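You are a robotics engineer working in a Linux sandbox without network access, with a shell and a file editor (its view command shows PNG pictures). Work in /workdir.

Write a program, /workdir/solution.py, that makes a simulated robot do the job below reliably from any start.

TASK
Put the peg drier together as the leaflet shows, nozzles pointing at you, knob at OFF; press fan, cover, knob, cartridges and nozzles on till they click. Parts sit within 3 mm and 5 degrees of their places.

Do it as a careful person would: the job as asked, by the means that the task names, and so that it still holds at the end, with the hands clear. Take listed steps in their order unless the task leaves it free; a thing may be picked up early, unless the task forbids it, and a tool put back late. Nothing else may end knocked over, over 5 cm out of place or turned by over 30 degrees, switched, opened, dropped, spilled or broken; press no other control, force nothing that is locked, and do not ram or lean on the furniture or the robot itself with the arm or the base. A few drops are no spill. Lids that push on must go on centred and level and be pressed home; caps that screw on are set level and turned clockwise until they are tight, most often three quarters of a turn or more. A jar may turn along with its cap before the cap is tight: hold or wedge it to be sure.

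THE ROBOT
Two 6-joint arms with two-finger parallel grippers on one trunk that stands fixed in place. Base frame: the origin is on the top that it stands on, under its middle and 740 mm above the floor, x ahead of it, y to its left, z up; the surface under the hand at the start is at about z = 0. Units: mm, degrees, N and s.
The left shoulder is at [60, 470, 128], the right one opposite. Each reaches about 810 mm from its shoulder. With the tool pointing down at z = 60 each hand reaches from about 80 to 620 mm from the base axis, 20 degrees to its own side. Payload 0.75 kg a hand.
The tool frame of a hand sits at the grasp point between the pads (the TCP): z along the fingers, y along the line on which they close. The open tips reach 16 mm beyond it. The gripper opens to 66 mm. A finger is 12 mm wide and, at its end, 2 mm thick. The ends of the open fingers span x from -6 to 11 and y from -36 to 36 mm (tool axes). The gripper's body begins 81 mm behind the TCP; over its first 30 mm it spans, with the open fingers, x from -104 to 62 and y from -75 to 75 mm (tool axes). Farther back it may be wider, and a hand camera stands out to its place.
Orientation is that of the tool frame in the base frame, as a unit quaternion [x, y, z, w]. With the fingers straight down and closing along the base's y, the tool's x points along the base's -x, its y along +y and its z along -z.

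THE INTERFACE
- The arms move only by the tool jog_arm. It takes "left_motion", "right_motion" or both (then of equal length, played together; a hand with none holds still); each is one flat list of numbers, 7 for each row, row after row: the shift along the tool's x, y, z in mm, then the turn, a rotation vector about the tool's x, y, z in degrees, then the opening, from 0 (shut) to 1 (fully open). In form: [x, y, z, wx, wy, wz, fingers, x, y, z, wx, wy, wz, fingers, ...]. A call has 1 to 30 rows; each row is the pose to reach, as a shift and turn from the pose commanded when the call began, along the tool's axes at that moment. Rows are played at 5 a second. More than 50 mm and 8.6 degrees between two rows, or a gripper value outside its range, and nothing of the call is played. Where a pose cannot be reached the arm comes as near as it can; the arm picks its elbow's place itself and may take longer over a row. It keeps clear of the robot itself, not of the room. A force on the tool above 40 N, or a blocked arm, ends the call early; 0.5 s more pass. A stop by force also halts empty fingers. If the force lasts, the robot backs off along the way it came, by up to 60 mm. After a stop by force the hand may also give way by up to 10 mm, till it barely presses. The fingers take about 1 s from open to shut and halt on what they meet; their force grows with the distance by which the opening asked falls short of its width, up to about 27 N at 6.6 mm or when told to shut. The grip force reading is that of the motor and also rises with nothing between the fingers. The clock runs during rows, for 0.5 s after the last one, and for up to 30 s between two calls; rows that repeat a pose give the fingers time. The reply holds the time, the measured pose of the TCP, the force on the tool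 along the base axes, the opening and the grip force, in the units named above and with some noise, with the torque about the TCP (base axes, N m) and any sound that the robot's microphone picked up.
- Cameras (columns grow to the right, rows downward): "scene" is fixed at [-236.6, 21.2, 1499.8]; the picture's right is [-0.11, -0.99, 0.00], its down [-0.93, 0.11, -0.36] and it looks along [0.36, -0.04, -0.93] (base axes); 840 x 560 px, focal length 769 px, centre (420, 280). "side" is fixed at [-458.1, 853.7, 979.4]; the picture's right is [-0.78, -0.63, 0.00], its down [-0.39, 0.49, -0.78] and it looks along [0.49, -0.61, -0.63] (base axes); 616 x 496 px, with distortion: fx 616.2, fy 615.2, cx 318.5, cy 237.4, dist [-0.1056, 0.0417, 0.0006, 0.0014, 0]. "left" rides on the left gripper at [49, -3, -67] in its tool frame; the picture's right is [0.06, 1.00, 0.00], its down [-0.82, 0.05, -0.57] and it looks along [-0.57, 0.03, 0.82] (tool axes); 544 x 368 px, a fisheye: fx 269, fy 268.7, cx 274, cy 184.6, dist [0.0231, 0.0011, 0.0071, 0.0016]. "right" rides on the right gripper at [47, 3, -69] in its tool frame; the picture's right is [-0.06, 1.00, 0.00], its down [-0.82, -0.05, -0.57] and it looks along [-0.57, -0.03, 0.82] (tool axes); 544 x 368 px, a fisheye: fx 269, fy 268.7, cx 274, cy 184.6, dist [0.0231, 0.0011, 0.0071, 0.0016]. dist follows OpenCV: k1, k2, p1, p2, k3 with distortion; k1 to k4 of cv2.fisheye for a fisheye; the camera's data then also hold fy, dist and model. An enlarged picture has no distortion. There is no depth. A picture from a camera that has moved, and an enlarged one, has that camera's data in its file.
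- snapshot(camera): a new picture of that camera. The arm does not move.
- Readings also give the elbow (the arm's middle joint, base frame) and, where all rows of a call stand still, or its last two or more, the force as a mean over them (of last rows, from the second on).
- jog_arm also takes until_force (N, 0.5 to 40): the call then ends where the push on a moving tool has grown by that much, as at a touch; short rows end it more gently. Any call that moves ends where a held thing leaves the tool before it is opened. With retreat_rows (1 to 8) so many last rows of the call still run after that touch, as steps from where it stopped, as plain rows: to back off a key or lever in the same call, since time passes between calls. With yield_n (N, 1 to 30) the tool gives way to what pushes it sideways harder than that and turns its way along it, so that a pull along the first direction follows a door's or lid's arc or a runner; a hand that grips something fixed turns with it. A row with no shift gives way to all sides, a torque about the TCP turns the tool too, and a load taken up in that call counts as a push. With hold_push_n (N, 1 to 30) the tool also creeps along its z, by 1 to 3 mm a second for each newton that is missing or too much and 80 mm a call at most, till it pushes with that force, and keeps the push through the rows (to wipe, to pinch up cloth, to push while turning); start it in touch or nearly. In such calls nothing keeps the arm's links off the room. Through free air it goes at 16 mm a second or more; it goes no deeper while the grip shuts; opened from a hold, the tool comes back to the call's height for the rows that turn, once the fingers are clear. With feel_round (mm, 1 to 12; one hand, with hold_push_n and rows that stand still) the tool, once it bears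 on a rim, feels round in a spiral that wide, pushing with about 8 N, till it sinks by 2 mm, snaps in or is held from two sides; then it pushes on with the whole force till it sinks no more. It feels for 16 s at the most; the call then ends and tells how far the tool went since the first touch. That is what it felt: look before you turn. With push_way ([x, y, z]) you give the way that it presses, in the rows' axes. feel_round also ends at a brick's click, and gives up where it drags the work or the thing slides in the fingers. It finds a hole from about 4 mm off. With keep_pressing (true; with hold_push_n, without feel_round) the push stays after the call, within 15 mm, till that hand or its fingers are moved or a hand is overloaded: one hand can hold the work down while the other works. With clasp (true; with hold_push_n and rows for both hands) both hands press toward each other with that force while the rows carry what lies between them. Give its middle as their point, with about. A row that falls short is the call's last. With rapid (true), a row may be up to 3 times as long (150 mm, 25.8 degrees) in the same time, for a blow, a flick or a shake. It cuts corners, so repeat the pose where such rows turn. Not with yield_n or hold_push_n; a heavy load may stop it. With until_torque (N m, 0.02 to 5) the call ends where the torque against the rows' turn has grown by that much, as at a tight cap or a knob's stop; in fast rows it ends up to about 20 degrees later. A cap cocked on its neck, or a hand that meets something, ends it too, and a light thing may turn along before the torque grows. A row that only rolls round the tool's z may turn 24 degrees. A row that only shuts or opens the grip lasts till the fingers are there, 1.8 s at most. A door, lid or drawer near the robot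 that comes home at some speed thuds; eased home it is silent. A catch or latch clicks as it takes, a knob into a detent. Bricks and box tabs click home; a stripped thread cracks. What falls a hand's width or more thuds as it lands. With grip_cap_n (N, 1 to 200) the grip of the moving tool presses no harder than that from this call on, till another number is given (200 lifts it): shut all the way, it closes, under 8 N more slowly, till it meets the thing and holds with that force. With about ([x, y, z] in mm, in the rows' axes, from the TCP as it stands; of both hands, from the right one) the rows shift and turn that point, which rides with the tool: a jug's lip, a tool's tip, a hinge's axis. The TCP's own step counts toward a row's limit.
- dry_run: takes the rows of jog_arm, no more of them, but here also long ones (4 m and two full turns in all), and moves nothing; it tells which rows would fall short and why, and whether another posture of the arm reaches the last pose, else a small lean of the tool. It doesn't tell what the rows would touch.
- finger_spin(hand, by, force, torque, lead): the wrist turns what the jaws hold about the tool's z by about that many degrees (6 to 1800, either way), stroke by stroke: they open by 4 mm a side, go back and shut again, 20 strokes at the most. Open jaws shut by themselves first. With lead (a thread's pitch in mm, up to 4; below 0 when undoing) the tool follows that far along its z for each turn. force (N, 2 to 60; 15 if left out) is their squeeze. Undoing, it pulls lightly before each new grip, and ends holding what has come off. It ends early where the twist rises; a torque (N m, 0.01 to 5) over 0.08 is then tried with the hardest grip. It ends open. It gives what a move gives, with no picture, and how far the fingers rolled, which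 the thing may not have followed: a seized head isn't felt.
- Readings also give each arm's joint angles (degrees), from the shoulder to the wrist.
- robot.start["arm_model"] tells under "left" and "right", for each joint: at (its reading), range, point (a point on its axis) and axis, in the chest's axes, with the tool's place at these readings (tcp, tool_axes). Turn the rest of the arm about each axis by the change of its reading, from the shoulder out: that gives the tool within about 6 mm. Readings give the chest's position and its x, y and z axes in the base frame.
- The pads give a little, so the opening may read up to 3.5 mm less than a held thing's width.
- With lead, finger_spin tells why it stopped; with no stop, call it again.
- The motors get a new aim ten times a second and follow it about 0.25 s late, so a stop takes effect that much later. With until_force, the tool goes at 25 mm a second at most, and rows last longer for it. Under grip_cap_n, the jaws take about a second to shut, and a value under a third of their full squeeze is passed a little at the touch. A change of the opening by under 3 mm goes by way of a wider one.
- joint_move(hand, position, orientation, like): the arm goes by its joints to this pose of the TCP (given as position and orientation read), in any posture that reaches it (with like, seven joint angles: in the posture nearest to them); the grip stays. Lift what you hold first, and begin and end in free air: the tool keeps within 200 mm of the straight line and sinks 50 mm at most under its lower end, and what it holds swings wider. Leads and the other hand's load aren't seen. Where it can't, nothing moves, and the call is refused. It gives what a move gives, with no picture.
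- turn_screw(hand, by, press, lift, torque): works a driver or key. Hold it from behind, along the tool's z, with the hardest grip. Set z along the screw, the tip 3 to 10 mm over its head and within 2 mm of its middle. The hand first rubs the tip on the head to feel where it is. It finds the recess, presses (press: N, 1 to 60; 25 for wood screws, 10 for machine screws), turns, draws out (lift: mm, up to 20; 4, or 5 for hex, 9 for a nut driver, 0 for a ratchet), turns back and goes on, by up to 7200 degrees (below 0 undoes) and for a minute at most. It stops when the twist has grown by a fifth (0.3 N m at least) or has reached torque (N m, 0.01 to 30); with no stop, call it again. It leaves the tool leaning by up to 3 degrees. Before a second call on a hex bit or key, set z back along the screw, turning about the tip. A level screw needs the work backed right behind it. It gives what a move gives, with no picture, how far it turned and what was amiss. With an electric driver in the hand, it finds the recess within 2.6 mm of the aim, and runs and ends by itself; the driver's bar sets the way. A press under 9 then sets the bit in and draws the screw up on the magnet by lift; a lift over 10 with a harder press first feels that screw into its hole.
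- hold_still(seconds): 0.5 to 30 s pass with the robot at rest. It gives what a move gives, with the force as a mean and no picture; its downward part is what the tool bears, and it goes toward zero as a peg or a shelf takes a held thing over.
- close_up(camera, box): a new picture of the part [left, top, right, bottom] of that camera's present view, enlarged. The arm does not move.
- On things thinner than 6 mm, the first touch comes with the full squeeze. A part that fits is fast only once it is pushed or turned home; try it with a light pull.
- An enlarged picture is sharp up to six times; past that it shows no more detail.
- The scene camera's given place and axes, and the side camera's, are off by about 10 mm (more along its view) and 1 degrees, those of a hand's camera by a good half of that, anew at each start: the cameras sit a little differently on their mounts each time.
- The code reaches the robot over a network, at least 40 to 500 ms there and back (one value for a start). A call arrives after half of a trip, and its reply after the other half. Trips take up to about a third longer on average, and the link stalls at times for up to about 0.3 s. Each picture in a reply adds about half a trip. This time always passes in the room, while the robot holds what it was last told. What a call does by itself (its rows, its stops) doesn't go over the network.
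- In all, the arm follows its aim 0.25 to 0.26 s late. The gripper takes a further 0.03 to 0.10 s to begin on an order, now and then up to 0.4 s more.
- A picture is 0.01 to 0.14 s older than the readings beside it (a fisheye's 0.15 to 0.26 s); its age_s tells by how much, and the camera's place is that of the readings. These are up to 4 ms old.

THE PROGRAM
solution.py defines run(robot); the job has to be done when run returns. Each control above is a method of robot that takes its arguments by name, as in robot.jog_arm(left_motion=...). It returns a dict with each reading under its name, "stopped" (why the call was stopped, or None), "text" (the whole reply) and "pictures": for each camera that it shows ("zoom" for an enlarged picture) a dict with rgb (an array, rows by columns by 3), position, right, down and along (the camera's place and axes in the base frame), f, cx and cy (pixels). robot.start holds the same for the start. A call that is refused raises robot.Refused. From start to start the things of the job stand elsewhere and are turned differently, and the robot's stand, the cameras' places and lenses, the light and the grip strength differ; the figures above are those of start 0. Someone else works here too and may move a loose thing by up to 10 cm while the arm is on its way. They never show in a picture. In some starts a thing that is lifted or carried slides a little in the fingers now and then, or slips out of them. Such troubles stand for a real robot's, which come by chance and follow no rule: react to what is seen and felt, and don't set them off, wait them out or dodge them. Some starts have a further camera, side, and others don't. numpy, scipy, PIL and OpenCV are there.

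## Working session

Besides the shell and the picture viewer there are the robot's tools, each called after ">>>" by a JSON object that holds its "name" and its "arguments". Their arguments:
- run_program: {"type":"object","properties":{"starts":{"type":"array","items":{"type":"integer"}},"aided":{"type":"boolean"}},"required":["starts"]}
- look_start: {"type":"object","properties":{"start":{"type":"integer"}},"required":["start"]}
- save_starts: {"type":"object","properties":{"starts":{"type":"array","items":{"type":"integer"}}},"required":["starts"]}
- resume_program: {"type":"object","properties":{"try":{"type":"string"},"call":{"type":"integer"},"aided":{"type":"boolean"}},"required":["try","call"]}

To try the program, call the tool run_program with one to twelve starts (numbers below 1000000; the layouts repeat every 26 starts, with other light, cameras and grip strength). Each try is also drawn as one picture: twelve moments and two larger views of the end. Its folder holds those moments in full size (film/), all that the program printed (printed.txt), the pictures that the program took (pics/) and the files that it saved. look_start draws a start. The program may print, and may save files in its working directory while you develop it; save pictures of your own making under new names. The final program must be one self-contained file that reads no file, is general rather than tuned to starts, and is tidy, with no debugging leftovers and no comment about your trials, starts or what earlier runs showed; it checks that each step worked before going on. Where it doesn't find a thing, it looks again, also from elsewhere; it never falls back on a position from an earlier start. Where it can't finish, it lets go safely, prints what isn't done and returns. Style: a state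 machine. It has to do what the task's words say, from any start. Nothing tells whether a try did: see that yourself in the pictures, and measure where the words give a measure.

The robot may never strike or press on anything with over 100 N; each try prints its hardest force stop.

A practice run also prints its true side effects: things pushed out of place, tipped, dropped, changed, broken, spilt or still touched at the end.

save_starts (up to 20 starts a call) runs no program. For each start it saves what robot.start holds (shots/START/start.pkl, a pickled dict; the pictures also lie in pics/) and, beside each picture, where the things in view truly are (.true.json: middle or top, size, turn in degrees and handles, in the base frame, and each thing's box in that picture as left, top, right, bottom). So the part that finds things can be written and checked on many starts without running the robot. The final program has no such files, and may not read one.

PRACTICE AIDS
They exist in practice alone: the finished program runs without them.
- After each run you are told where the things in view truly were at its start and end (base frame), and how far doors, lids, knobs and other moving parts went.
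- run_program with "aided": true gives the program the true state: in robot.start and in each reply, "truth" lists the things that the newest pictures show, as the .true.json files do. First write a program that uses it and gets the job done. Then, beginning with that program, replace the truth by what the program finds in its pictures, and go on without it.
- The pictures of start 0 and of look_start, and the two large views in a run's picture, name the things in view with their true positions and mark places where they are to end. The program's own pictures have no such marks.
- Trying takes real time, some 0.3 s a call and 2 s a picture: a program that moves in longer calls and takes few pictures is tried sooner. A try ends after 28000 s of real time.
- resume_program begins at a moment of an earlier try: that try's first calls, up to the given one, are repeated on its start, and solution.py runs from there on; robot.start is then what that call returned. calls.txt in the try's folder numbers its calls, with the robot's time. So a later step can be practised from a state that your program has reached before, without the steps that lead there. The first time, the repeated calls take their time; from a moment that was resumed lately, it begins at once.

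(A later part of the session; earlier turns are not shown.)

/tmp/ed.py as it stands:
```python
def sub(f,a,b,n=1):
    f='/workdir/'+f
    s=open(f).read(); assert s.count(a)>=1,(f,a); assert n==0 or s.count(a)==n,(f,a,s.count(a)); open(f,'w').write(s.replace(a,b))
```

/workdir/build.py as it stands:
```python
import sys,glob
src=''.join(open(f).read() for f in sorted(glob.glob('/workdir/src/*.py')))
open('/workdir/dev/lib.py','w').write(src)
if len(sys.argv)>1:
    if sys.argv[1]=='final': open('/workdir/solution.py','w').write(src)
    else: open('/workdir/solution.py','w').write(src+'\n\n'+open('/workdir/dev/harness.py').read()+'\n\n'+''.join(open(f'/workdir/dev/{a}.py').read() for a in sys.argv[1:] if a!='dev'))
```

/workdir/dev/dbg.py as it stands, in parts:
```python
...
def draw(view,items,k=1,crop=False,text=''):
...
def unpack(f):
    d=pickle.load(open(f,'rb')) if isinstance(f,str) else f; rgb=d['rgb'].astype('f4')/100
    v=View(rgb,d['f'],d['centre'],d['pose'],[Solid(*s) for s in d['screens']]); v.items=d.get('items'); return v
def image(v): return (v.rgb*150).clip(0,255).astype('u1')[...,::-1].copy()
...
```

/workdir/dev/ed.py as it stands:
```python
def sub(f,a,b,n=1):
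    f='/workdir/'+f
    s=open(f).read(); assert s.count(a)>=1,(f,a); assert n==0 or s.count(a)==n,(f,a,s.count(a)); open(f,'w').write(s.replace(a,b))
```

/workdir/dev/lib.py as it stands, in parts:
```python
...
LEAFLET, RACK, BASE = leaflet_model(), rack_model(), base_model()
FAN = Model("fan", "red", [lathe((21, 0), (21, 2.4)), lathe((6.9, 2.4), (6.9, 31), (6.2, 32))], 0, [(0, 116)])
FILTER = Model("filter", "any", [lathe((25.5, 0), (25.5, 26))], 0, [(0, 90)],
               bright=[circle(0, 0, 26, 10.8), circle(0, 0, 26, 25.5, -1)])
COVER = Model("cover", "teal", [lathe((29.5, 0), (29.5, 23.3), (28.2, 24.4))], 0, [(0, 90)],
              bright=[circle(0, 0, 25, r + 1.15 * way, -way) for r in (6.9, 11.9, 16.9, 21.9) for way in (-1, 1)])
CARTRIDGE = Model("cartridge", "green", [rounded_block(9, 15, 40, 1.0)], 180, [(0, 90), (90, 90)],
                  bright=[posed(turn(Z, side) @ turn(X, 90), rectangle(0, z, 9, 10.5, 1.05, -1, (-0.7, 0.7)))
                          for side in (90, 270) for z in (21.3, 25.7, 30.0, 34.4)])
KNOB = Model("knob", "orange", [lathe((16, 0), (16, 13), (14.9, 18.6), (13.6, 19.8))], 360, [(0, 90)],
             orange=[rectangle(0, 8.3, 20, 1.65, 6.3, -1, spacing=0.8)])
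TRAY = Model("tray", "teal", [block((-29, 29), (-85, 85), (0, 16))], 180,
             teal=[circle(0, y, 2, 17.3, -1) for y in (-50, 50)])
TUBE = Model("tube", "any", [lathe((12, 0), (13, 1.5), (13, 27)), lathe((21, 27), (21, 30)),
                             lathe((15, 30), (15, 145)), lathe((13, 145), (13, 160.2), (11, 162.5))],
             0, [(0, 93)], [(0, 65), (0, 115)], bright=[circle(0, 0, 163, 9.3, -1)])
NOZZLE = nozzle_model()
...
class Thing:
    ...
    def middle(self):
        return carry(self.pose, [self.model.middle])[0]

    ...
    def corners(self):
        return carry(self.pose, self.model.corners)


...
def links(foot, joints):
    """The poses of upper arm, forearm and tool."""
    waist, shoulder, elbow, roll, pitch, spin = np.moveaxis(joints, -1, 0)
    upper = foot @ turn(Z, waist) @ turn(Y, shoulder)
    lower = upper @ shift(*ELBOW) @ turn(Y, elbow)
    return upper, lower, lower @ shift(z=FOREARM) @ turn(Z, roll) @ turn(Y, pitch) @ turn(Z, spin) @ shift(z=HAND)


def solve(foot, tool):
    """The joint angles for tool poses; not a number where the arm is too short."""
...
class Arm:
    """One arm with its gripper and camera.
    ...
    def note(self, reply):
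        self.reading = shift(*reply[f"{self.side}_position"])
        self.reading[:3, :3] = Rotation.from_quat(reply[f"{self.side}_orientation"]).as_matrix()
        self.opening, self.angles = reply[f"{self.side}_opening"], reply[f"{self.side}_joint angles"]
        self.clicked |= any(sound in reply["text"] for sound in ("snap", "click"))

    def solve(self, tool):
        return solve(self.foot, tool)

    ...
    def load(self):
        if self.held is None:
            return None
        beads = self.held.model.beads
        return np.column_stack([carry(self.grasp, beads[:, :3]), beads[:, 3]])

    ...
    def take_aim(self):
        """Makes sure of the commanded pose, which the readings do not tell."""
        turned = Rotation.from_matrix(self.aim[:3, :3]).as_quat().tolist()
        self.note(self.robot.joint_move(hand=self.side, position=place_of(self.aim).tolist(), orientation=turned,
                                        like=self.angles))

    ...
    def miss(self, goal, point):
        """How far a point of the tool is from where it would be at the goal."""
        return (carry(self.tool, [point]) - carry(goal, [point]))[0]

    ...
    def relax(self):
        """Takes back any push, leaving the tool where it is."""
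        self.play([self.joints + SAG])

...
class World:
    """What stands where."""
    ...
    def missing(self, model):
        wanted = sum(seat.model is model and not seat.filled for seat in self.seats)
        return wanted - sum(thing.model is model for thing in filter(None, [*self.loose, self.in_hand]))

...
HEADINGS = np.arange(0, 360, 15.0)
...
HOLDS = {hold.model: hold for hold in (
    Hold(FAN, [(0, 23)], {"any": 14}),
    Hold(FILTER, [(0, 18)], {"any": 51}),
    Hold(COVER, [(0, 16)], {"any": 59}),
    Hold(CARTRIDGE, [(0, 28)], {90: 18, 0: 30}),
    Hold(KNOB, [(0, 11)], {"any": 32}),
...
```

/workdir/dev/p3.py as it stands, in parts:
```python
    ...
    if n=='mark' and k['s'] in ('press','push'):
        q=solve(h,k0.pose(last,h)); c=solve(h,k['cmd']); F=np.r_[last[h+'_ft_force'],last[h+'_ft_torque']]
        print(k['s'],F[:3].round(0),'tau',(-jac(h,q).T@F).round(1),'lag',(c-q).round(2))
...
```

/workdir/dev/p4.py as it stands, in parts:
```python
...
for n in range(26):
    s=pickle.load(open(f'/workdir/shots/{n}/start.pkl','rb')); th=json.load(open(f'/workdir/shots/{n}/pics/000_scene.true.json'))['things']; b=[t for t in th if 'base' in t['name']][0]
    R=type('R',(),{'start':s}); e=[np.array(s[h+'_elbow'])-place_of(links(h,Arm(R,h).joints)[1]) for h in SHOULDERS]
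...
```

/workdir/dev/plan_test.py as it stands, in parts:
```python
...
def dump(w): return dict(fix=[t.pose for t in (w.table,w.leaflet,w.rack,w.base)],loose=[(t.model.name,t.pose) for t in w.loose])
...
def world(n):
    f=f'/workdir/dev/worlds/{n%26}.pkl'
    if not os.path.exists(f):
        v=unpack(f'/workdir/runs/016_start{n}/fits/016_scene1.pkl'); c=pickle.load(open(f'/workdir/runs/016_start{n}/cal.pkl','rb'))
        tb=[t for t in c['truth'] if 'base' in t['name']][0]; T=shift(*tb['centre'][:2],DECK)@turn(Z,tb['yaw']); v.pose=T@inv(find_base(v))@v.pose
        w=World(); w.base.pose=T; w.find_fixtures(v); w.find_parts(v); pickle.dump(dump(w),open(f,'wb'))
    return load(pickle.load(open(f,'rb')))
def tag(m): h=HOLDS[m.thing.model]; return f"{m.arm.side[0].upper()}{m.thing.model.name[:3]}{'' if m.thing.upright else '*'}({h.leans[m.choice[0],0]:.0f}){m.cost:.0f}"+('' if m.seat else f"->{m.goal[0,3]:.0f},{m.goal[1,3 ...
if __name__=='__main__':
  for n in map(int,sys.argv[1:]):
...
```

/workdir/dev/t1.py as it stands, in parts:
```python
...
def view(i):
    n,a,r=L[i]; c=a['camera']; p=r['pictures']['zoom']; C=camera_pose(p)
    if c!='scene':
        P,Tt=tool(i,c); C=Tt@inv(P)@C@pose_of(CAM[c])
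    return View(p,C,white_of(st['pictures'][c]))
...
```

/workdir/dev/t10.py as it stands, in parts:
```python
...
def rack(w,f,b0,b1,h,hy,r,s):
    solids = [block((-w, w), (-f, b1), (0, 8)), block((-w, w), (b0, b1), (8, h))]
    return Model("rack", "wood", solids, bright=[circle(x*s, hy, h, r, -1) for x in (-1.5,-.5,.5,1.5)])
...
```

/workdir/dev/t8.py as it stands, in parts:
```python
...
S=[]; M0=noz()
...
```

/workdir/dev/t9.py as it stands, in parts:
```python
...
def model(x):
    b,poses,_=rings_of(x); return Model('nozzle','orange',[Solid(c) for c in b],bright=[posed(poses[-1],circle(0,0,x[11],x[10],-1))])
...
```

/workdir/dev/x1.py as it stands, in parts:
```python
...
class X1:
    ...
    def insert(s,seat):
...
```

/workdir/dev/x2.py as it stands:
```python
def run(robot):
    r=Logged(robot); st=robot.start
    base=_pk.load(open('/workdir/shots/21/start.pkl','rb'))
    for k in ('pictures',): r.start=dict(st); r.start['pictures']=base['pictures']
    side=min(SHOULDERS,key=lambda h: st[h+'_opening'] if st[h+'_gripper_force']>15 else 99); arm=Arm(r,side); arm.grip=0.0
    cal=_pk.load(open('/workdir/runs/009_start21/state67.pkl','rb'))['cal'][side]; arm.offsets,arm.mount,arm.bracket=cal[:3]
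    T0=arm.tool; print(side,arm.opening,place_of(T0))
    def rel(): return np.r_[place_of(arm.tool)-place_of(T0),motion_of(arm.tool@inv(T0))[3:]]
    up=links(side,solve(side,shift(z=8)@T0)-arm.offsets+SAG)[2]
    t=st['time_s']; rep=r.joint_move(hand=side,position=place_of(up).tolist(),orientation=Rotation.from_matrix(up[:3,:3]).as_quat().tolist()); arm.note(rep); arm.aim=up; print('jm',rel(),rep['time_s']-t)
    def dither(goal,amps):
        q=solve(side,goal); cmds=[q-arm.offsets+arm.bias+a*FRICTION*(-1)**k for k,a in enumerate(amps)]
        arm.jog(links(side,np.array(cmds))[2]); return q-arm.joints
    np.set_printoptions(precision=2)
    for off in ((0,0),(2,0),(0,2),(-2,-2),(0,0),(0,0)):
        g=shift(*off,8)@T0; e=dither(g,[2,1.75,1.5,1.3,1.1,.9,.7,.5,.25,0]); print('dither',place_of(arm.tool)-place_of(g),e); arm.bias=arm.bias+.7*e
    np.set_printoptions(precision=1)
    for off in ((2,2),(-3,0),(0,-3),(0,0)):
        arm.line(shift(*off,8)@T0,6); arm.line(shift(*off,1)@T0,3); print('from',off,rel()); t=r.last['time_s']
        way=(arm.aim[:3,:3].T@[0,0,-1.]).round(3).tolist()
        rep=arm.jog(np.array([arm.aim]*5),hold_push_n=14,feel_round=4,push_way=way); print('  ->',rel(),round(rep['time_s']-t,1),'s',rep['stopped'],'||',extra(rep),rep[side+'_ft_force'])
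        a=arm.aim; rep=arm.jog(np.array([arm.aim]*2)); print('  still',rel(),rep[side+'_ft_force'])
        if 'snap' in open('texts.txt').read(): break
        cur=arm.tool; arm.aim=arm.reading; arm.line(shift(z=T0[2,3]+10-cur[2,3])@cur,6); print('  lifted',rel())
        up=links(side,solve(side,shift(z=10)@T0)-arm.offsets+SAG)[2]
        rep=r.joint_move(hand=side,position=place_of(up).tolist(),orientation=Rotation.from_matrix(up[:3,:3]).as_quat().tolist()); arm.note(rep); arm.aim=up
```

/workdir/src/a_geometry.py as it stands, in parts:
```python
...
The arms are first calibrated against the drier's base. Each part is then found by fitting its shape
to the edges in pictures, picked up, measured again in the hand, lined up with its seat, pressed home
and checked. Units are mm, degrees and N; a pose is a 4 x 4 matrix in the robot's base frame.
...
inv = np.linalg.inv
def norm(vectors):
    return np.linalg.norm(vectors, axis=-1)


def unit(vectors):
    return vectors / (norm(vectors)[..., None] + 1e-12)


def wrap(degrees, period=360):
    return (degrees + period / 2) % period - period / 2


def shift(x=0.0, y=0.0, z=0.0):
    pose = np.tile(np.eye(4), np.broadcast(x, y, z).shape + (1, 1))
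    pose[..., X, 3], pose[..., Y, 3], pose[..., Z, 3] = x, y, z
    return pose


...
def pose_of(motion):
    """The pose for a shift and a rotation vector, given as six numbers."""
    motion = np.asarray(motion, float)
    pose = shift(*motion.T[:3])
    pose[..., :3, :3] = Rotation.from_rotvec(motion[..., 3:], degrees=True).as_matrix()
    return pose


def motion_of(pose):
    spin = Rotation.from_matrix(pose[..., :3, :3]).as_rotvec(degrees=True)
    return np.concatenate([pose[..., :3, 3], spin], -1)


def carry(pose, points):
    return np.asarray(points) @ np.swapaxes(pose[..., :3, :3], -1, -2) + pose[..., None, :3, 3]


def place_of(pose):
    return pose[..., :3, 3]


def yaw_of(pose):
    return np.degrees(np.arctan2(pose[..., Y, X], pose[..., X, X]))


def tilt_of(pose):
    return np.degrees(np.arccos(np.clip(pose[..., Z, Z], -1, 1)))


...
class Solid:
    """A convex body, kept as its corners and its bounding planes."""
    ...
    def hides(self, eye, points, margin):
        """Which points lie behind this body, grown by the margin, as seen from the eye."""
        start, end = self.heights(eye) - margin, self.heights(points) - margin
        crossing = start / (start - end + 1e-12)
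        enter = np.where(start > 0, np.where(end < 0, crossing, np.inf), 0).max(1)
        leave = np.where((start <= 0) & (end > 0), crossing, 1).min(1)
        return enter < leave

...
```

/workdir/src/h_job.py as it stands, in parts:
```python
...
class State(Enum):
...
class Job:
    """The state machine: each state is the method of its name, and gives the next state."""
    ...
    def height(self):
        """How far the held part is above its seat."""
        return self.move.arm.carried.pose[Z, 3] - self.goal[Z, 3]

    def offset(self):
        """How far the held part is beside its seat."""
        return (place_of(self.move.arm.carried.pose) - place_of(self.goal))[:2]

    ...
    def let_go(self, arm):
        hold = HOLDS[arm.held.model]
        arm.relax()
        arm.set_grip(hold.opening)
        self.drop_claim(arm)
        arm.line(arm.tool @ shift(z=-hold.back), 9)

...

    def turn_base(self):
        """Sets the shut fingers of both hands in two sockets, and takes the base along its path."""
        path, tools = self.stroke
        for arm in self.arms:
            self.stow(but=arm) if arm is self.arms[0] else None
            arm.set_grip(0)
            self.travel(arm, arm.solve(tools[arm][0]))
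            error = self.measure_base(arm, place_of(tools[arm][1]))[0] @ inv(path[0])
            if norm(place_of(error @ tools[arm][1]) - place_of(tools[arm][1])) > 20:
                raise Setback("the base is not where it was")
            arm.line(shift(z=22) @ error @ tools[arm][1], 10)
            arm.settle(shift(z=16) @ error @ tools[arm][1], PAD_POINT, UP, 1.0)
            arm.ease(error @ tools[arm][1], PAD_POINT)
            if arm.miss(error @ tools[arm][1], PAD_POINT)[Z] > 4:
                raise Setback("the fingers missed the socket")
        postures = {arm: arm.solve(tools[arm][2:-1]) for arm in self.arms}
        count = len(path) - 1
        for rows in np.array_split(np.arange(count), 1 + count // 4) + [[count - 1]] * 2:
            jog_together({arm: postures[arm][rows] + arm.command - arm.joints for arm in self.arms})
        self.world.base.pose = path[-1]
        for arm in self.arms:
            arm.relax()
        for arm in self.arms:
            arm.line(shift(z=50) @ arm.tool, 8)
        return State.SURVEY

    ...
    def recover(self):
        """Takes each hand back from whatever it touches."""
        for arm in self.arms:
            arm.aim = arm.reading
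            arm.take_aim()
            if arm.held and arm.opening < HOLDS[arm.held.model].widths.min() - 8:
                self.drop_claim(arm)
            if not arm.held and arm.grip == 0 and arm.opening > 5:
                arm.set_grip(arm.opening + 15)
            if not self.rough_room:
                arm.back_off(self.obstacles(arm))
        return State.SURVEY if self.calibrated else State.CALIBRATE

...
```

```bash
cd /workdir; export OMP_NUM_THREADS=1; df -h /workdir | tail -1; du -sh runs; python - <<'E'
import sys; sys.path.insert(0,'/workdir/dev')
from ed import sub
sub('src/h_job.py','''            arm.aim = arm.reading
            arm.take_aim()
            if arm.held and''','''            arm.relax()
            if arm.held and''')
E
cat > dev/harness.py <<'E'
# ===== development harness (not part of the final program)
import sys as _sys, pickle as _pk, time as _time, os as _os, traceback as _tb
_sys.path.insert(0,'/workdir/dev')
np.set_printoptions(linewidth=200,suppress=True,precision=1)
class Logged:
    def __init__(s,robot): s._r=robot; s.start=robot.start; s.Refused=robot.Refused; s.n=0; s.last=robot.start; s.truth=robot.start.get('truth'); s.f=open('texts.txt','w'); s.t=0; s.pic=None
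    def __getattr__(s,name):
        def call(**k):
            r=getattr(s._r,name)(**k); s.n+=1
            if 'left_position' in r: s.last=r; s.t=r['time_s']
            if r.get('truth'): s.truth=r['truth']
            e=extra(r)
            s.f.write(f"#{s.n} {name} {({a:(b if not a.endswith('_motion') else (len(b)//7,b[-7:])) for a,b in k.items()})}\n"+e+'\n'); s.f.flush()
            if name=='jog_arm' and '|' in e: note('   !',e[:300])
            return r
        return call
def extra(r): return ' | '.join(l for l in r['text'].split('\n') if l and not l.startswith(('left_','right_','chest','left joints','right joints','truth')))
_log=None
def note(*a):
    global _log
    _log=_log or open('log.txt','w'); print(*a,file=_log,flush=True)
NAMES={'peg drier base':BASE,'air filter':FILTER,'drip tray':TRAY,'riser tube':TUBE,'fan wheel':FAN,'filter cover':COVER,'timer knob':KNOB,'scent cartridge':CARTRIDGE,'air nozzle':NOZZLE}
def save_view(view,items,name):
    import dbg
    _os.makedirs('fits',exist_ok=True)
    cv2.imwrite(f'fits/{name}.jpg',dbg.draw(view,items,text=name),[1,80])
    _pk.dump(dict(jpg=cv2.imencode('.jpg',(view.rgb*140).clip(0,255).astype('u1'),[1,97])[1],f=view.f,centre=view.centre,pose=view.pose,
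                  screens=[(s.corners.astype('f4'),s.planes.astype('f4')) for s in view.screens if len(view.rgb)>600 or s.hides(view.eye,view.eye+600*unit(s.corners[:3]*.9+.1*s.corners.mean(0)-view.eye),0).any()],items=[(m.name,p) for m,p in items]),open(f'fits/{name}.pkl','wb'))
def _install(r):
    g=globals(); fit0=fit; play0=Arm.play; inner=[0]
    def fit1(views,model,pose,spread,reach,pivot=None,tries=5):
        out=fit0(views,model,pose,spread,reach,pivot,tries); caller=_sys._getframe(1)
        while caller.f_code.co_name=='<genexpr>' or caller.f_code.co_name=='best_of': caller=caller.f_back
        who=caller.f_code.co_name
        if who in ('sight','measure_held','measure_base','line_up','check','calibrate','examine','inspect','measure_seated','measure_tube'):
            inner[0]+=1; name=f'{r.n:04d}_{who}_{model.name}'; pv=shift(*carry(pose,[model.middle])[0]) if pivot is None else pivot
            if who!='examine' or out[1]>.6: note(f'    fit {name} a={out[1]:.2f}',motion_of(inv(pv)@out[0]@inv(pose)@pv))
            v=views[-1]
            if out[1]>=getattr(v,'best',{}).get(name,0): v.best={**getattr(v,'best',{}),name:out[1]}; save_view(v,[(model,out[0])],name)
        return out
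    g['fit']=fit1
    find0=World.find_parts
    def find1(w,view):
        find0(w,view); save_view(view,[(t.model,t.pose) for t in w.loose+[w.base]],f'{r.n:04d}_survey')
        note('    missing',[m.name for m in HOLDS for _ in range(w.missing(m))],'base',place_of(w.base.pose),yaw_of(w.base.pose).round(1))
    World.find_parts=find1
    def traced(name):
        f0=getattr(Arm,name)
        def f(arm,goal,point,*a,**k):
            try: return f0(arm,goal,point,*a,**k)
            finally: note(f'      {name}{a or ""} #{r.n} miss',arm.miss(goal,point),'rot',motion_of(inv(goal)@arm.tool)[3:],*(['h',JOB.height().round(1),'off',JOB.offset()] if arm.held and JOB.state in ('enter','press') else []),'F',np.array(r.last[arm.side+'_ft_force']).round(0))
        setattr(Arm,name,f)
    traced('ease'); traced('press')
    def state(name):
        f0=getattr(Job,name)
        def f(job):
            global JOB
            JOB=job; job.state=name; c=_time.process_time(); note(f'{name.upper()} #{r.n} t={r.t:.0f}')
            try: return f0(job)
            except (Setback,r.Refused) as e: note('  SETBACK',e,f'#{r.n}'); raise
            finally:
                m=job.move
                if name=='plan' and m.arm: h=HOLDS[m.thing.model]; note('  ==',m.arm.side,m.thing.model.name,m.thing.middle.round(0),f'tilt {tilt_of(m.thing.pose):.0f} lean {h.leans[m.choice[0],0]} head {HEADINGS[m.choice[1]]} cost {m.cost:.1f}','seat' if m.seat else 'table',place_of(m.goal),f'cpu {_time.process_time()-c:.1f}')
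                if name=='pick': note('    opening',m.arm.opening)
                if name in ('check','set_down','calibrate','survey') and r.truth:
                    P=job.world.base.pose if name in ('calibrate','survey') else job.goal; model=BASE if name in ('calibrate','survey') else m.thing.model
                    tb=[t for t in r.truth if NAMES.get(t['name']) is BASE]
                    for t in r.truth:
                        d=np.array(t['centre'])-carry(P,[model.middle])[0]
                        if NAMES.get(t['name']) is model and norm(d[:2])<40: note('    truth-goal',d,'yaw',wrap(t['yaw']-yaw_of(P)).round(1),'tilt',t['tilt'])
        setattr(Job,name,f)
    for s in State:
        if s is not State.DONE: state(s.name.lower())
def run(robot):
    r=Logged(robot); _install(r); job=Job(r)
    try: job.run()
    except Exception: print(_tb.format_exc()[-900:])
    print(f'calls {r.n} t={r.t:.0f} cpu={_time.process_time():.0f} setbacks {job.setbacks}')
E
python - <<'E'
import sys; sys.path.insert(0,'/workdir/dev')
from ed import sub
sub('dev/dbg.py',"rgb=d['rgb'].astype('f4')/100","rgb=d['rgb'].astype('f4')/100 if 'rgb' in d else (lambda a:(a/np.float32(140)+np.float32(1e-3))*(a.max(2,keepdims=True)>2))(cv2.imdecode(d['jpg'],1))")
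sub('dev/dbg.py',"[Solid(*s) for s in d['screens']]","[Solid(c,p.astype(float)) for c,p in d['screens']]")
E
cat > dev/fake.py <<'E'
"""a crude stand-in robot to shake out errors before a real try (kinematics only, blank pictures, surveyed world from dev/worlds)"""
import sys,pickle,json,os,numpy as np
sys.path.insert(0,'/workdir'); import solution as S
from scipy.spatial.transform import Rotation
class R:
    class Refused(Exception): pass
    def __init__(s,n):
        s.start=pickle.load(open(f'/workdir/shots/{n}/start.pkl','rb'))
        s.a={h:S.Arm(s,h) for h in S.SHOULDERS}; s.p={h:s.a[h].reading for h in s.a}; s.c=dict(s.p); s.o={h:66 for h in s.a}; s.t=0
    def rep(s,text=''):
        r=dict(stopped=None,text=text,time_s=s.t)
        for h in s.p: r.update({h+"_joint angles":[0],h+"_ft_torque":[0,0,0],h+"_gripper_force":0}); r.update({h+'_position':list(s.p[h][:3,3]),h+'_orientation':list(Rotation.from_matrix(s.p[h][:3,:3]).as_quat()),h+'_opening':s.o[h],h+'_ft_force':[0,0,0]})
        return r
    def to(s,h,P):
        s.c[h]=P; f=s.a[h].nominal; q=S.solve(f,s.p[h]); c=S.solve(f,P)-S.SAG; q=np.clip(q,c-S.FRICTION,c+S.FRICTION); s.p[h]=S.links(f,q)[2]; assert np.isfinite(q).all()
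    def jog_arm(s,**k):
        J=S.JOB
        for h in s.p:
            if h+'_motion' in k:
                m=np.array(k[h+'_motion']).reshape(-1,7); P=S.pose_of(np.vstack([np.zeros(6),m[:,:6]])); d=S.motion_of(S.inv(P[:-1])@P[1:])
                assert len(m)<=30 and S.norm(d[:,:3]).max()<50 and S.norm(d[:,3:]).max()<8.6,d
                for Q in s.c[h]@P[1:]: s.to(h,Q)
                s.o[h]=m[-1,6]*66 or (S.HOLDS[J.move.thing.model].widths[J.move.choice[1]]-1.5 if J.state!='turn_base' and J.move.arm and J.move.arm.side==h else 0); s.t+=.5+.2*len(m)
        return s.rep('snap' if J.state=='press' and J.move.seat.clicks and J.height()<1 else '')
    def joint_move(s,hand,position,orientation,like=None):
        P=S.shift(*position); P[:3,:3]=Rotation.from_quat(orientation).as_matrix(); s.to(hand,P); s.t+=.8; return s.rep()
    def close_up(s,camera,box):
        s.t+=1
        if camera=='scene': return dict(text='',pictures=dict(zoom=s.start['pictures']['scene']))
        C=s.p[camera]@s.a[camera].bracket
        return dict(text='',pictures=dict(zoom=dict(rgb=np.full((544,544,3),100,'u1'),f=400,cx=272,cy=272,position=C[:3,3],right=C[:3,0],down=C[:3,1],along=C[:3,2])))
if __name__=='__main__':
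    os.makedirs('/tmp/fake',exist_ok=True); os.chdir('/tmp/fake'); n=int(sys.argv[1]); d=pickle.load(open(f'/workdir/dev/worlds/{n%26}.pkl','rb')); M={m.name:m for m in S.HOLDS}
    S.fit=lambda v,m,p,*a,**k:(p,1.0); S.search=lambda v,m,ps,r,b=():[ps[len(ps)//2]]; S.save_view=lambda *a:None; S.likeness=lambda *a:1; S.find_base=lambda v:d['fix'][3]
    def ff(w,v): w.table.pose,w.leaflet.pose,w.rack.pose=d['fix'][:3]
    def fp(w,v):
        if not w.loose and not w.seated: w.loose=[S.Thing(M[k],p) for k,p in d['loose']]
    S.World.find_fixtures=ff; S.World.find_parts=fp; S.World.review=lambda w,v:None; S.World.explanations=lambda *a:[]
    r=R(n); S.run(r)
E
python build.py dev; (timeout 500 python dev/fake.py 18 2>&1 | tail -30); grep -v "ease\|fit\|press" /tmp/fake/log.txt | head -60
```

```text
/dev/vda        252G  3.4G   78G   5% /
1.7G	runs
The drier is put together.
calls 671 t=1183 cpu=68 setbacks 0
CALIBRATE #0 t=0
SURVEY #45 t=102
    missing [] base [390.  31.  62.] 103.0
SEARCH #56 t=111
PLAN #56 t=111
  == left cover [215.  33.  12.] tilt 0 lean 0 head 330.0 cost 1.9 table [500. 480.   0.] cpu 2.1
APPROACH #56 t=111
PICK #59 t=127
    opening 57.5
SET_DOWN #64 t=135
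PLAN #73 t=148
  == right tube [ 493. -168.   48.] tilt 63 lean -48 head 345.0 cost 3.9 table [ 440. -570.    0.] cpu 3.6
EXAMINE #74 t=154
PLAN #78 t=163
  == right tube [ 493. -168.   48.] tilt 63 lean -48 head 345.0 cost 3.9 table [ 440. -570.    0.] cpu 3.5
APPROACH #78 t=163
PICK #80 t=170
    opening 28.5
SET_DOWN #85 t=179
PLAN #95 t=195
  == right tube [ 440. -570.   81.] tilt 0 lean -48 head 345.0 cost 3.9 table [ 440. -570.    0.] cpu 1.1
TURN_BASE #95 t=195
SURVEY #120 t=247
    missing [] base [330.  15.  62.] -173.5
SEARCH #131 t=260
PLAN #131 t=260
  == right tube [ 440. -570.   81.] tilt 0 lean -48 head 345.0 cost 3.9 table [ 440. -570.    0.] cpu 1.1
TURN_BASE #131 t=260
SURVEY #156 t=316
    missing [] base [330.  15.  62.] -90.0
SEARCH #168 t=329
PLAN #168 t=329
  == left fan [218. 401.  16.] tilt 0 lean 12 head 330.0 cost -0.7 seat [  0.  45. -20.] cpu 0.2
APPROACH #168 t=329
PICK #170 t=344
    opening 12.5
LINE_UP #175 t=351
ENTER #179 t=361
PRESS #186 t=367
CHECK #189 t=370
PLAN #194 t=374
  == left filter [544. 386.  13.] tilt 0 lean 12 head 210.0 cost -0.0 seat [ 0. 45. -7.] cpu 0.2
APPROACH #194 t=374
PICK #196 t=379
    opening 49.5
LINE_UP #201 t=386
ENTER #205 t=395
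PRESS #212 t=401
CHECK #217 t=406
PLAN #222 t=409
  == left cover [500. 480.  12.] tilt 0 lean 12 head 240.0 cost -1.1 seat [ 0. 45.  0.] cpu 0.2
APPROACH #222 t=409
PICK #224 t=415
    opening 57.5
LINE_UP #229 t=423
ENTER #233 t=431
PRESS #236 t=434
CHECK #239 t=437
PLAN #244 t=441
  == right cartridge [ 187. -149.   20.] tilt 0 lean 0 head 0.0 cost -1.8 seat [58.1 -4.5  0. ] cpu 0.5
```

>>> {"name": "run_program", "arguments": {"starts": [0,3,10,2], "aided": true}}

```text
start 0: the program ran to its end; ended at 1690 s after 1067 calls; force stops 0; side effects: none; picture: runs/017_start0/film.png
truly, at the start (base frame, mm): peg drier base middle [405.0, -47.0, 38.0], turned -96.0 degrees; air filter middle [123.0, 237.0, 13.0], turned 171.0 degrees; drip tray middle [406.0, 193.0, 8.0], turned -104.0 degrees; drip tray middle [365.0, 343.0, 8.0], turned 111.0 degrees; riser tube middle [160.0, -155.0, 82.0], turned 82.0 degrees; riser tube middle [584.0, -320.0, 82.0], turned 12.0 degrees; riser tube middle [265.0, -411.0, 82.0], turned -24.0 degrees; riser tube middle [626.0, -523.0, 82.0], turned 66.0 degrees; fan wheel middle [233.0, 458.0, 16.0], turned 107.0 degrees; filter cover middle [183.0, 87.0, 13.0], turned 145.0 degrees; timer knob middle [224.0, -312.0, 10.0], turned -27.0 degrees; scent cartridge middle [224.0, -48.0, 20.0], turned -127.0 degrees; scent cartridge middle [175.0, -223.0, 20.0], turned -3.0 degrees; air nozzle middle [304.0, -317.0, 43.0], turned 98.0 degrees; air nozzle middle [391.0, -369.0, 51.0], turned -107.0 degrees; air nozzle middle [364.0, -436.0, 51.0], turned 118.0 degrees
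truly, at the end (base frame, mm): peg drier base middle [405.0, -47.0, 38.0], turned -96.0 degrees; air filter middle [449.0, -52.0, 68.0], turned 3.0 degrees; drip tray middle [392.0, -165.0, 70.0], turned 84.0 degrees; drip tray middle [417.0, 73.0, 70.0], turned -96.0 degrees; riser tube middle [467.0, 68.0, 124.0], turned -179.0 degrees; riser tube middle [368.0, 78.0, 124.0], turned 3.0 degrees; riser tube middle [441.0, -171.0, 124.0], turned -136.0 degrees; riser tube middle [342.0, -160.0, 124.0], turned 133.0 degrees; fan wheel middle [449.0, -51.0, 58.0], turned -112.0 degrees; filter cover middle [449.0, -51.0, 75.0], turned -177.0 degrees; timer knob middle [353.0, -41.0, 73.0], turned -97.0 degrees; scent cartridge middle [406.0, 12.0, 82.0], turned -97.0 degrees; scent cartridge middle [394.0, -104.0, 83.0], turned -96.0 degrees; air nozzle middle [457.0, 69.0, 230.0], turned -97.0 degrees; air nozzle middle [332.0, -159.0, 230.0], turned -97.0 degrees; air nozzle middle [358.0, 79.0, 230.0], turned -96.0 degrees
CHECK: the filter does not sit in its place
CHECK: the tube does not sit in its place
LINE_UP: the tube does not go home
CHECK: the tube does not sit in its place
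The drier is put together.
calls 1067 t=1690 cpu=114 setbacks 4

start 3: the program ran to its end; ended at 1961 s after 1195 calls; force stops 0; side effects: none; picture: runs/017_start3/film.png
truly, at the start (base frame, mm): peg drier base middle [407.0, -32.0, 38.0], turned -93.0 degrees; air filter middle [230.0, 340.0, 13.0], turned 28.0 degrees; drip tray middle [391.0, 204.0, 8.0], turned -78.0 degrees; drip tray middle [428.0, 298.0, 8.0], turned -91.0 degrees; riser tube middle [148.0, -85.0, 82.0], turned -155.0 degrees; riser tube middle [459.0, -519.0, 82.0], turned 42.0 degrees; riser tube middle [315.0, -499.0, 82.0], turned 166.0 degrees; riser tube middle [584.0, -328.0, 82.0], turned -104.0 degrees; fan wheel middle [146.0, 344.0, 16.0], turned -134.0 degrees; filter cover middle [132.0, 70.0, 13.0], turned 57.0 degrees; timer knob middle [108.0, -209.0, 10.0], turned -6.0 degrees; scent cartridge middle [535.0, -405.0, 20.0], turned 116.0 degrees; scent cartridge middle [263.0, -389.0, 20.0], turned -61.0 degrees; air nozzle middle [368.0, -246.0, 51.0], turned -80.0 degrees; air nozzle middle [367.0, -302.0, 51.0], turned -107.0 degrees; air nozzle middle [365.0, -366.0, 51.0], turned -84.0 degrees
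truly, at the end (base frame, mm): peg drier base middle [402.0, -26.0, 38.0], turned -92.0 degrees; air filter middle [446.0, -28.0, 68.0], turned 178.0 degrees; drip tray middle [406.0, 94.0, 70.0], turned 88.0 degrees; drip tray middle [397.0, -147.0, 70.0], turned 88.0 degrees; riser tube middle [456.0, 92.0, 124.0], turned -113.0 degrees; riser tube middle [356.0, 95.0, 124.0], turned 88.0 degrees; riser tube middle [315.0, -499.0, 82.0], turned 166.0 degrees; riser tube middle [447.0, -148.0, 124.0], turned -118.0 degrees; fan wheel middle [446.0, -28.0, 59.0], turned 89.0 degrees; filter cover middle [447.0, -28.0, 75.0], turned -50.0 degrees; timer knob middle [350.0, -24.0, 73.0], turned -92.0 degrees; scent cartridge middle [399.0, 32.0, 82.0], turned 88.0 degrees; scent cartridge middle [395.0, -84.0, 82.0], turned 88.0 degrees; air nozzle middle [368.0, -246.0, 51.0], turned -80.0 degrees; air nozzle middle [367.0, -302.0, 51.0], turned -107.0 degrees; air nozzle middle [365.0, -366.0, 51.0], turned -84.0 degrees
LINE_UP: the tube does not go home
CHECK: the tube does not sit in its place
LINE_UP: the tube does not go home
SET_DOWN: the tube is not where it was
LINE_UP: the tube does not go home
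CHECK: the tube does not sit in its place
PLAN: no tube can be brought to its place
PLAN: no tube can be brought to its place
PLAN: no tube can be brought to its place
PLAN: no tube can be brought to its place
PLAN: no tube can be brought to its place
PLAN: no tube can be brought to its place
Not done: tube, nozzle, nozzle, nozzle, nozzle
calls 1195 t=1961 cpu=281 setbacks 42

start 10: the program ran to its end; ended at 2247 s after 1035 calls; force stops 5, the hardest at 46 N; side effects: none; picture: runs/017_start10/film.png
truly, at the start (base frame, mm): peg drier base middle [272.0, -45.0, 38.0], turned 179.0 degrees; air filter middle [252.0, 301.0, 13.0], turned -64.0 degrees; drip tray middle [564.0, 396.0, 8.0], turned -94.0 degrees; drip tray middle [379.0, 259.0, 8.0], turned 174.0 degrees; riser tube middle [214.0, -204.0, 82.0], turned 99.0 degrees; riser tube middle [543.0, -360.0, 82.0], turned -116.0 degrees; riser tube middle [664.0, -388.0, 82.0], turned -143.0 degrees; riser tube middle [280.0, -478.0, 82.0], turned 134.0 degrees; fan wheel middle [208.0, 383.0, 16.0], turned -86.0 degrees; filter cover middle [274.0, 168.0, 13.0], turned 125.0 degrees; timer knob middle [211.0, -350.0, 10.0], turned 1.0 degrees; scent cartridge middle [495.0, -68.0, 20.0], turned -114.0 degrees; scent cartridge middle [489.0, -532.0, 20.0], turned 81.0 degrees; air nozzle middle [303.0, -231.0, 43.0], turned 39.0 degrees; air nozzle middle [360.0, -325.0, 51.0], turned -103.0 degrees; air nozzle middle [276.0, -447.0, 15.0], turned -71.0 degrees
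truly, at the end (base frame, mm): peg drier base middle [328.0, 3.0, 38.0], turned -94.0 degrees; air filter middle [373.0, 0.0, 68.0], turned 116.0 degrees; drip tray middle [319.0, -117.0, 70.0], turned 86.0 degrees; drip tray middle [337.0, 122.0, 70.0], turned -94.0 degrees; riser tube middle [386.0, 119.0, 124.0], turned 80.0 degrees; riser tube middle [369.0, -121.0, 124.0], turned -129.0 degrees; riser tube middle [668.0, -561.0, 18.0], turned -120.0 degrees; riser tube middle [269.0, -114.0, 124.0], turned -83.0 degrees; fan wheel middle [373.0, -1.0, 58.0], turned 104.0 degrees; filter cover middle [373.0, -1.0, 75.0], turned -17.0 degrees; timer knob middle [276.0, 6.0, 73.0], turned -94.0 degrees; scent cartridge middle [327.0, 61.0, 82.0], turned -95.0 degrees; scent cartridge middle [319.0, -55.0, 82.0], turned 85.0 degrees; air nozzle middle [303.0, -231.0, 43.0], turned 39.0 degrees; air nozzle middle [360.0, -325.0, 51.0], turned -103.0 degrees; air nozzle middle [276.0, -447.0, 15.0], turned -71.0 degrees
TURN_BASE: stopped in row 4 (right hand): the force on the tool passed its limit at 40 N (the readings are from after the stop); the commanded pose is now the measured one
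TURN_BASE: stopped in row 3 (right hand): the force on the tool passed its limit at 40 N (the readings are from after the stop); the commanded pose is now the measured one
TURN_BASE: stopped in row 3 (right hand): the arm was blocked (hand on something outside); the commanded pose is now the measured one
TURN_BASE: stopped in row 3 (right hand): the force on the tool passed its limit at 40 N (the readings are from after the stop); the commanded pose is now the measured one
CHECK: the filter does not sit in its place
LINE_UP: the base is not where it was
LINE_UP: the base is not where it was
CHECK: the tube does not sit in its place
LINE_UP: the tube does not go home
ENTER: stopped in row 6 (right hand): the force on the tool passed its limit at 43 N (the readings are from after the stop); the commanded pose is now the measured one
SET_DOWN: the tube does not show in the hand
SET_DOWN: the tube does not show in the hand
SET_DOWN: the tube does not show in the hand
SET_DOWN: the tube does not show in the hand
SET_DOWN: the tube does not show in the hand
SET_DOWN: the tube is not where it was
ENTER: stopped in row 12 (right hand): the force on the tool passed its limit at 46 N (the readings are from after the stop); the commanded pose is now the measured one
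SET_DOWN: the tube is not where it was
CHECK: the tube does not sit in its place
PLAN: no tube can be brought to its place
PLAN: no tube can be brought to its place
PLAN: no tube can be brought to its place
PLAN: no tube can be brought to its place
Not done: tube, nozzle, nozzle, nozzle, nozzle
calls 1035 t=2247 cpu=360 setbacks 43

start 2: the program ran to its end; ended at 2460 s after 1639 calls; force stops 0; side effects: none; picture: runs/017_start2/film.png
truly, at the start (base frame, mm): peg drier base middle [402.0, -58.0, 38.0], turned -97.0 degrees; air filter middle [546.0, 307.0, 13.0], turned -60.0 degrees; drip tray middle [525.0, 204.0, 8.0], turned -98.0 degrees; drip tray middle [298.0, 223.0, 8.0], turned -162.0 degrees; riser tube middle [582.0, -441.0, 82.0], turned -25.0 degrees; riser tube middle [583.0, -346.0, 82.0], turned 75.0 degrees; riser tube middle [433.0, -575.0, 82.0], turned 99.0 degrees; riser tube middle [282.0, -376.0, 18.0], turned -14.0 degrees; fan wheel middle [334.0, 372.0, 16.0], turned 119.0 degrees; filter cover middle [145.0, 22.0, 13.0], turned -32.0 degrees; timer knob middle [244.0, -264.0, 10.0], turned 165.0 degrees; scent cartridge middle [310.0, -457.0, 9.0], turned -175.0 degrees; scent cartridge middle [195.0, -214.0, 20.0], turned -59.0 degrees; air nozzle middle [370.0, -277.0, 51.0], turned -78.0 degrees; air nozzle middle [370.0, -332.0, 51.0], turned -105.0 degrees; air nozzle middle [403.0, -425.0, 51.0], turned 12.0 degrees
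truly, at the end (base frame, mm): peg drier base middle [401.0, -58.0, 38.0], turned -97.0 degrees; air filter middle [445.0, -64.0, 68.0], turned -127.0 degrees; drip tray middle [386.0, -177.0, 70.0], turned 83.0 degrees; drip tray middle [417.0, 61.0, 70.0], turned 83.0 degrees; riser tube middle [466.0, 54.0, 124.0], turned 73.0 degrees; riser tube middle [436.0, -184.0, 124.0], turned 21.0 degrees; riser tube middle [367.0, 67.0, 124.0], turned -75.0 degrees; riser tube middle [361.0, -169.0, 92.0], turned 100.0 degrees; fan wheel middle [446.0, -64.0, 58.0], turned 155.0 degrees; filter cover middle [446.0, -64.0, 75.0], turned -84.0 degrees; timer knob middle [350.0, -52.0, 73.0], turned -97.0 degrees; scent cartridge middle [389.0, -115.0, 82.0], turned -98.0 degrees; scent cartridge middle [404.0, 0.0, 83.0], turned 82.0 degrees; air nozzle middle [370.0, -277.0, 51.0], turned -78.0 degrees; air nozzle middle [370.0, -332.0, 51.0], turned -105.0 degrees; air nozzle middle [403.0, -425.0, 51.0], turned 12.0 degrees
LINE_UP: the base is not where it was
LINE_UP: the base is not where it was
LINE_UP: the tube does not go home
LINE_UP: the tube does not go home
SET_DOWN: the tube is not where it was
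LINE_UP: the base is not where it was
LINE_UP: the tube does not go home
CHECK: the tube does not sit in its place
CHECK: the tube does not sit in its place
CHECK: the tube does not sit in its place
CHECK: the tube does not sit in its place
APPROACH: the tube is not where it was
PLAN: no tube can be brought to its place
PLAN: no tube can be brought to its place
PLAN: no tube can be brought to its place
PLAN: no tube can be brought to its place
PLAN: no tube can be brought to its place
Not done: tube, nozzle, nozzle, nozzle, nozzle
calls 1639 t=2460 cpu=442 setbacks 42
```

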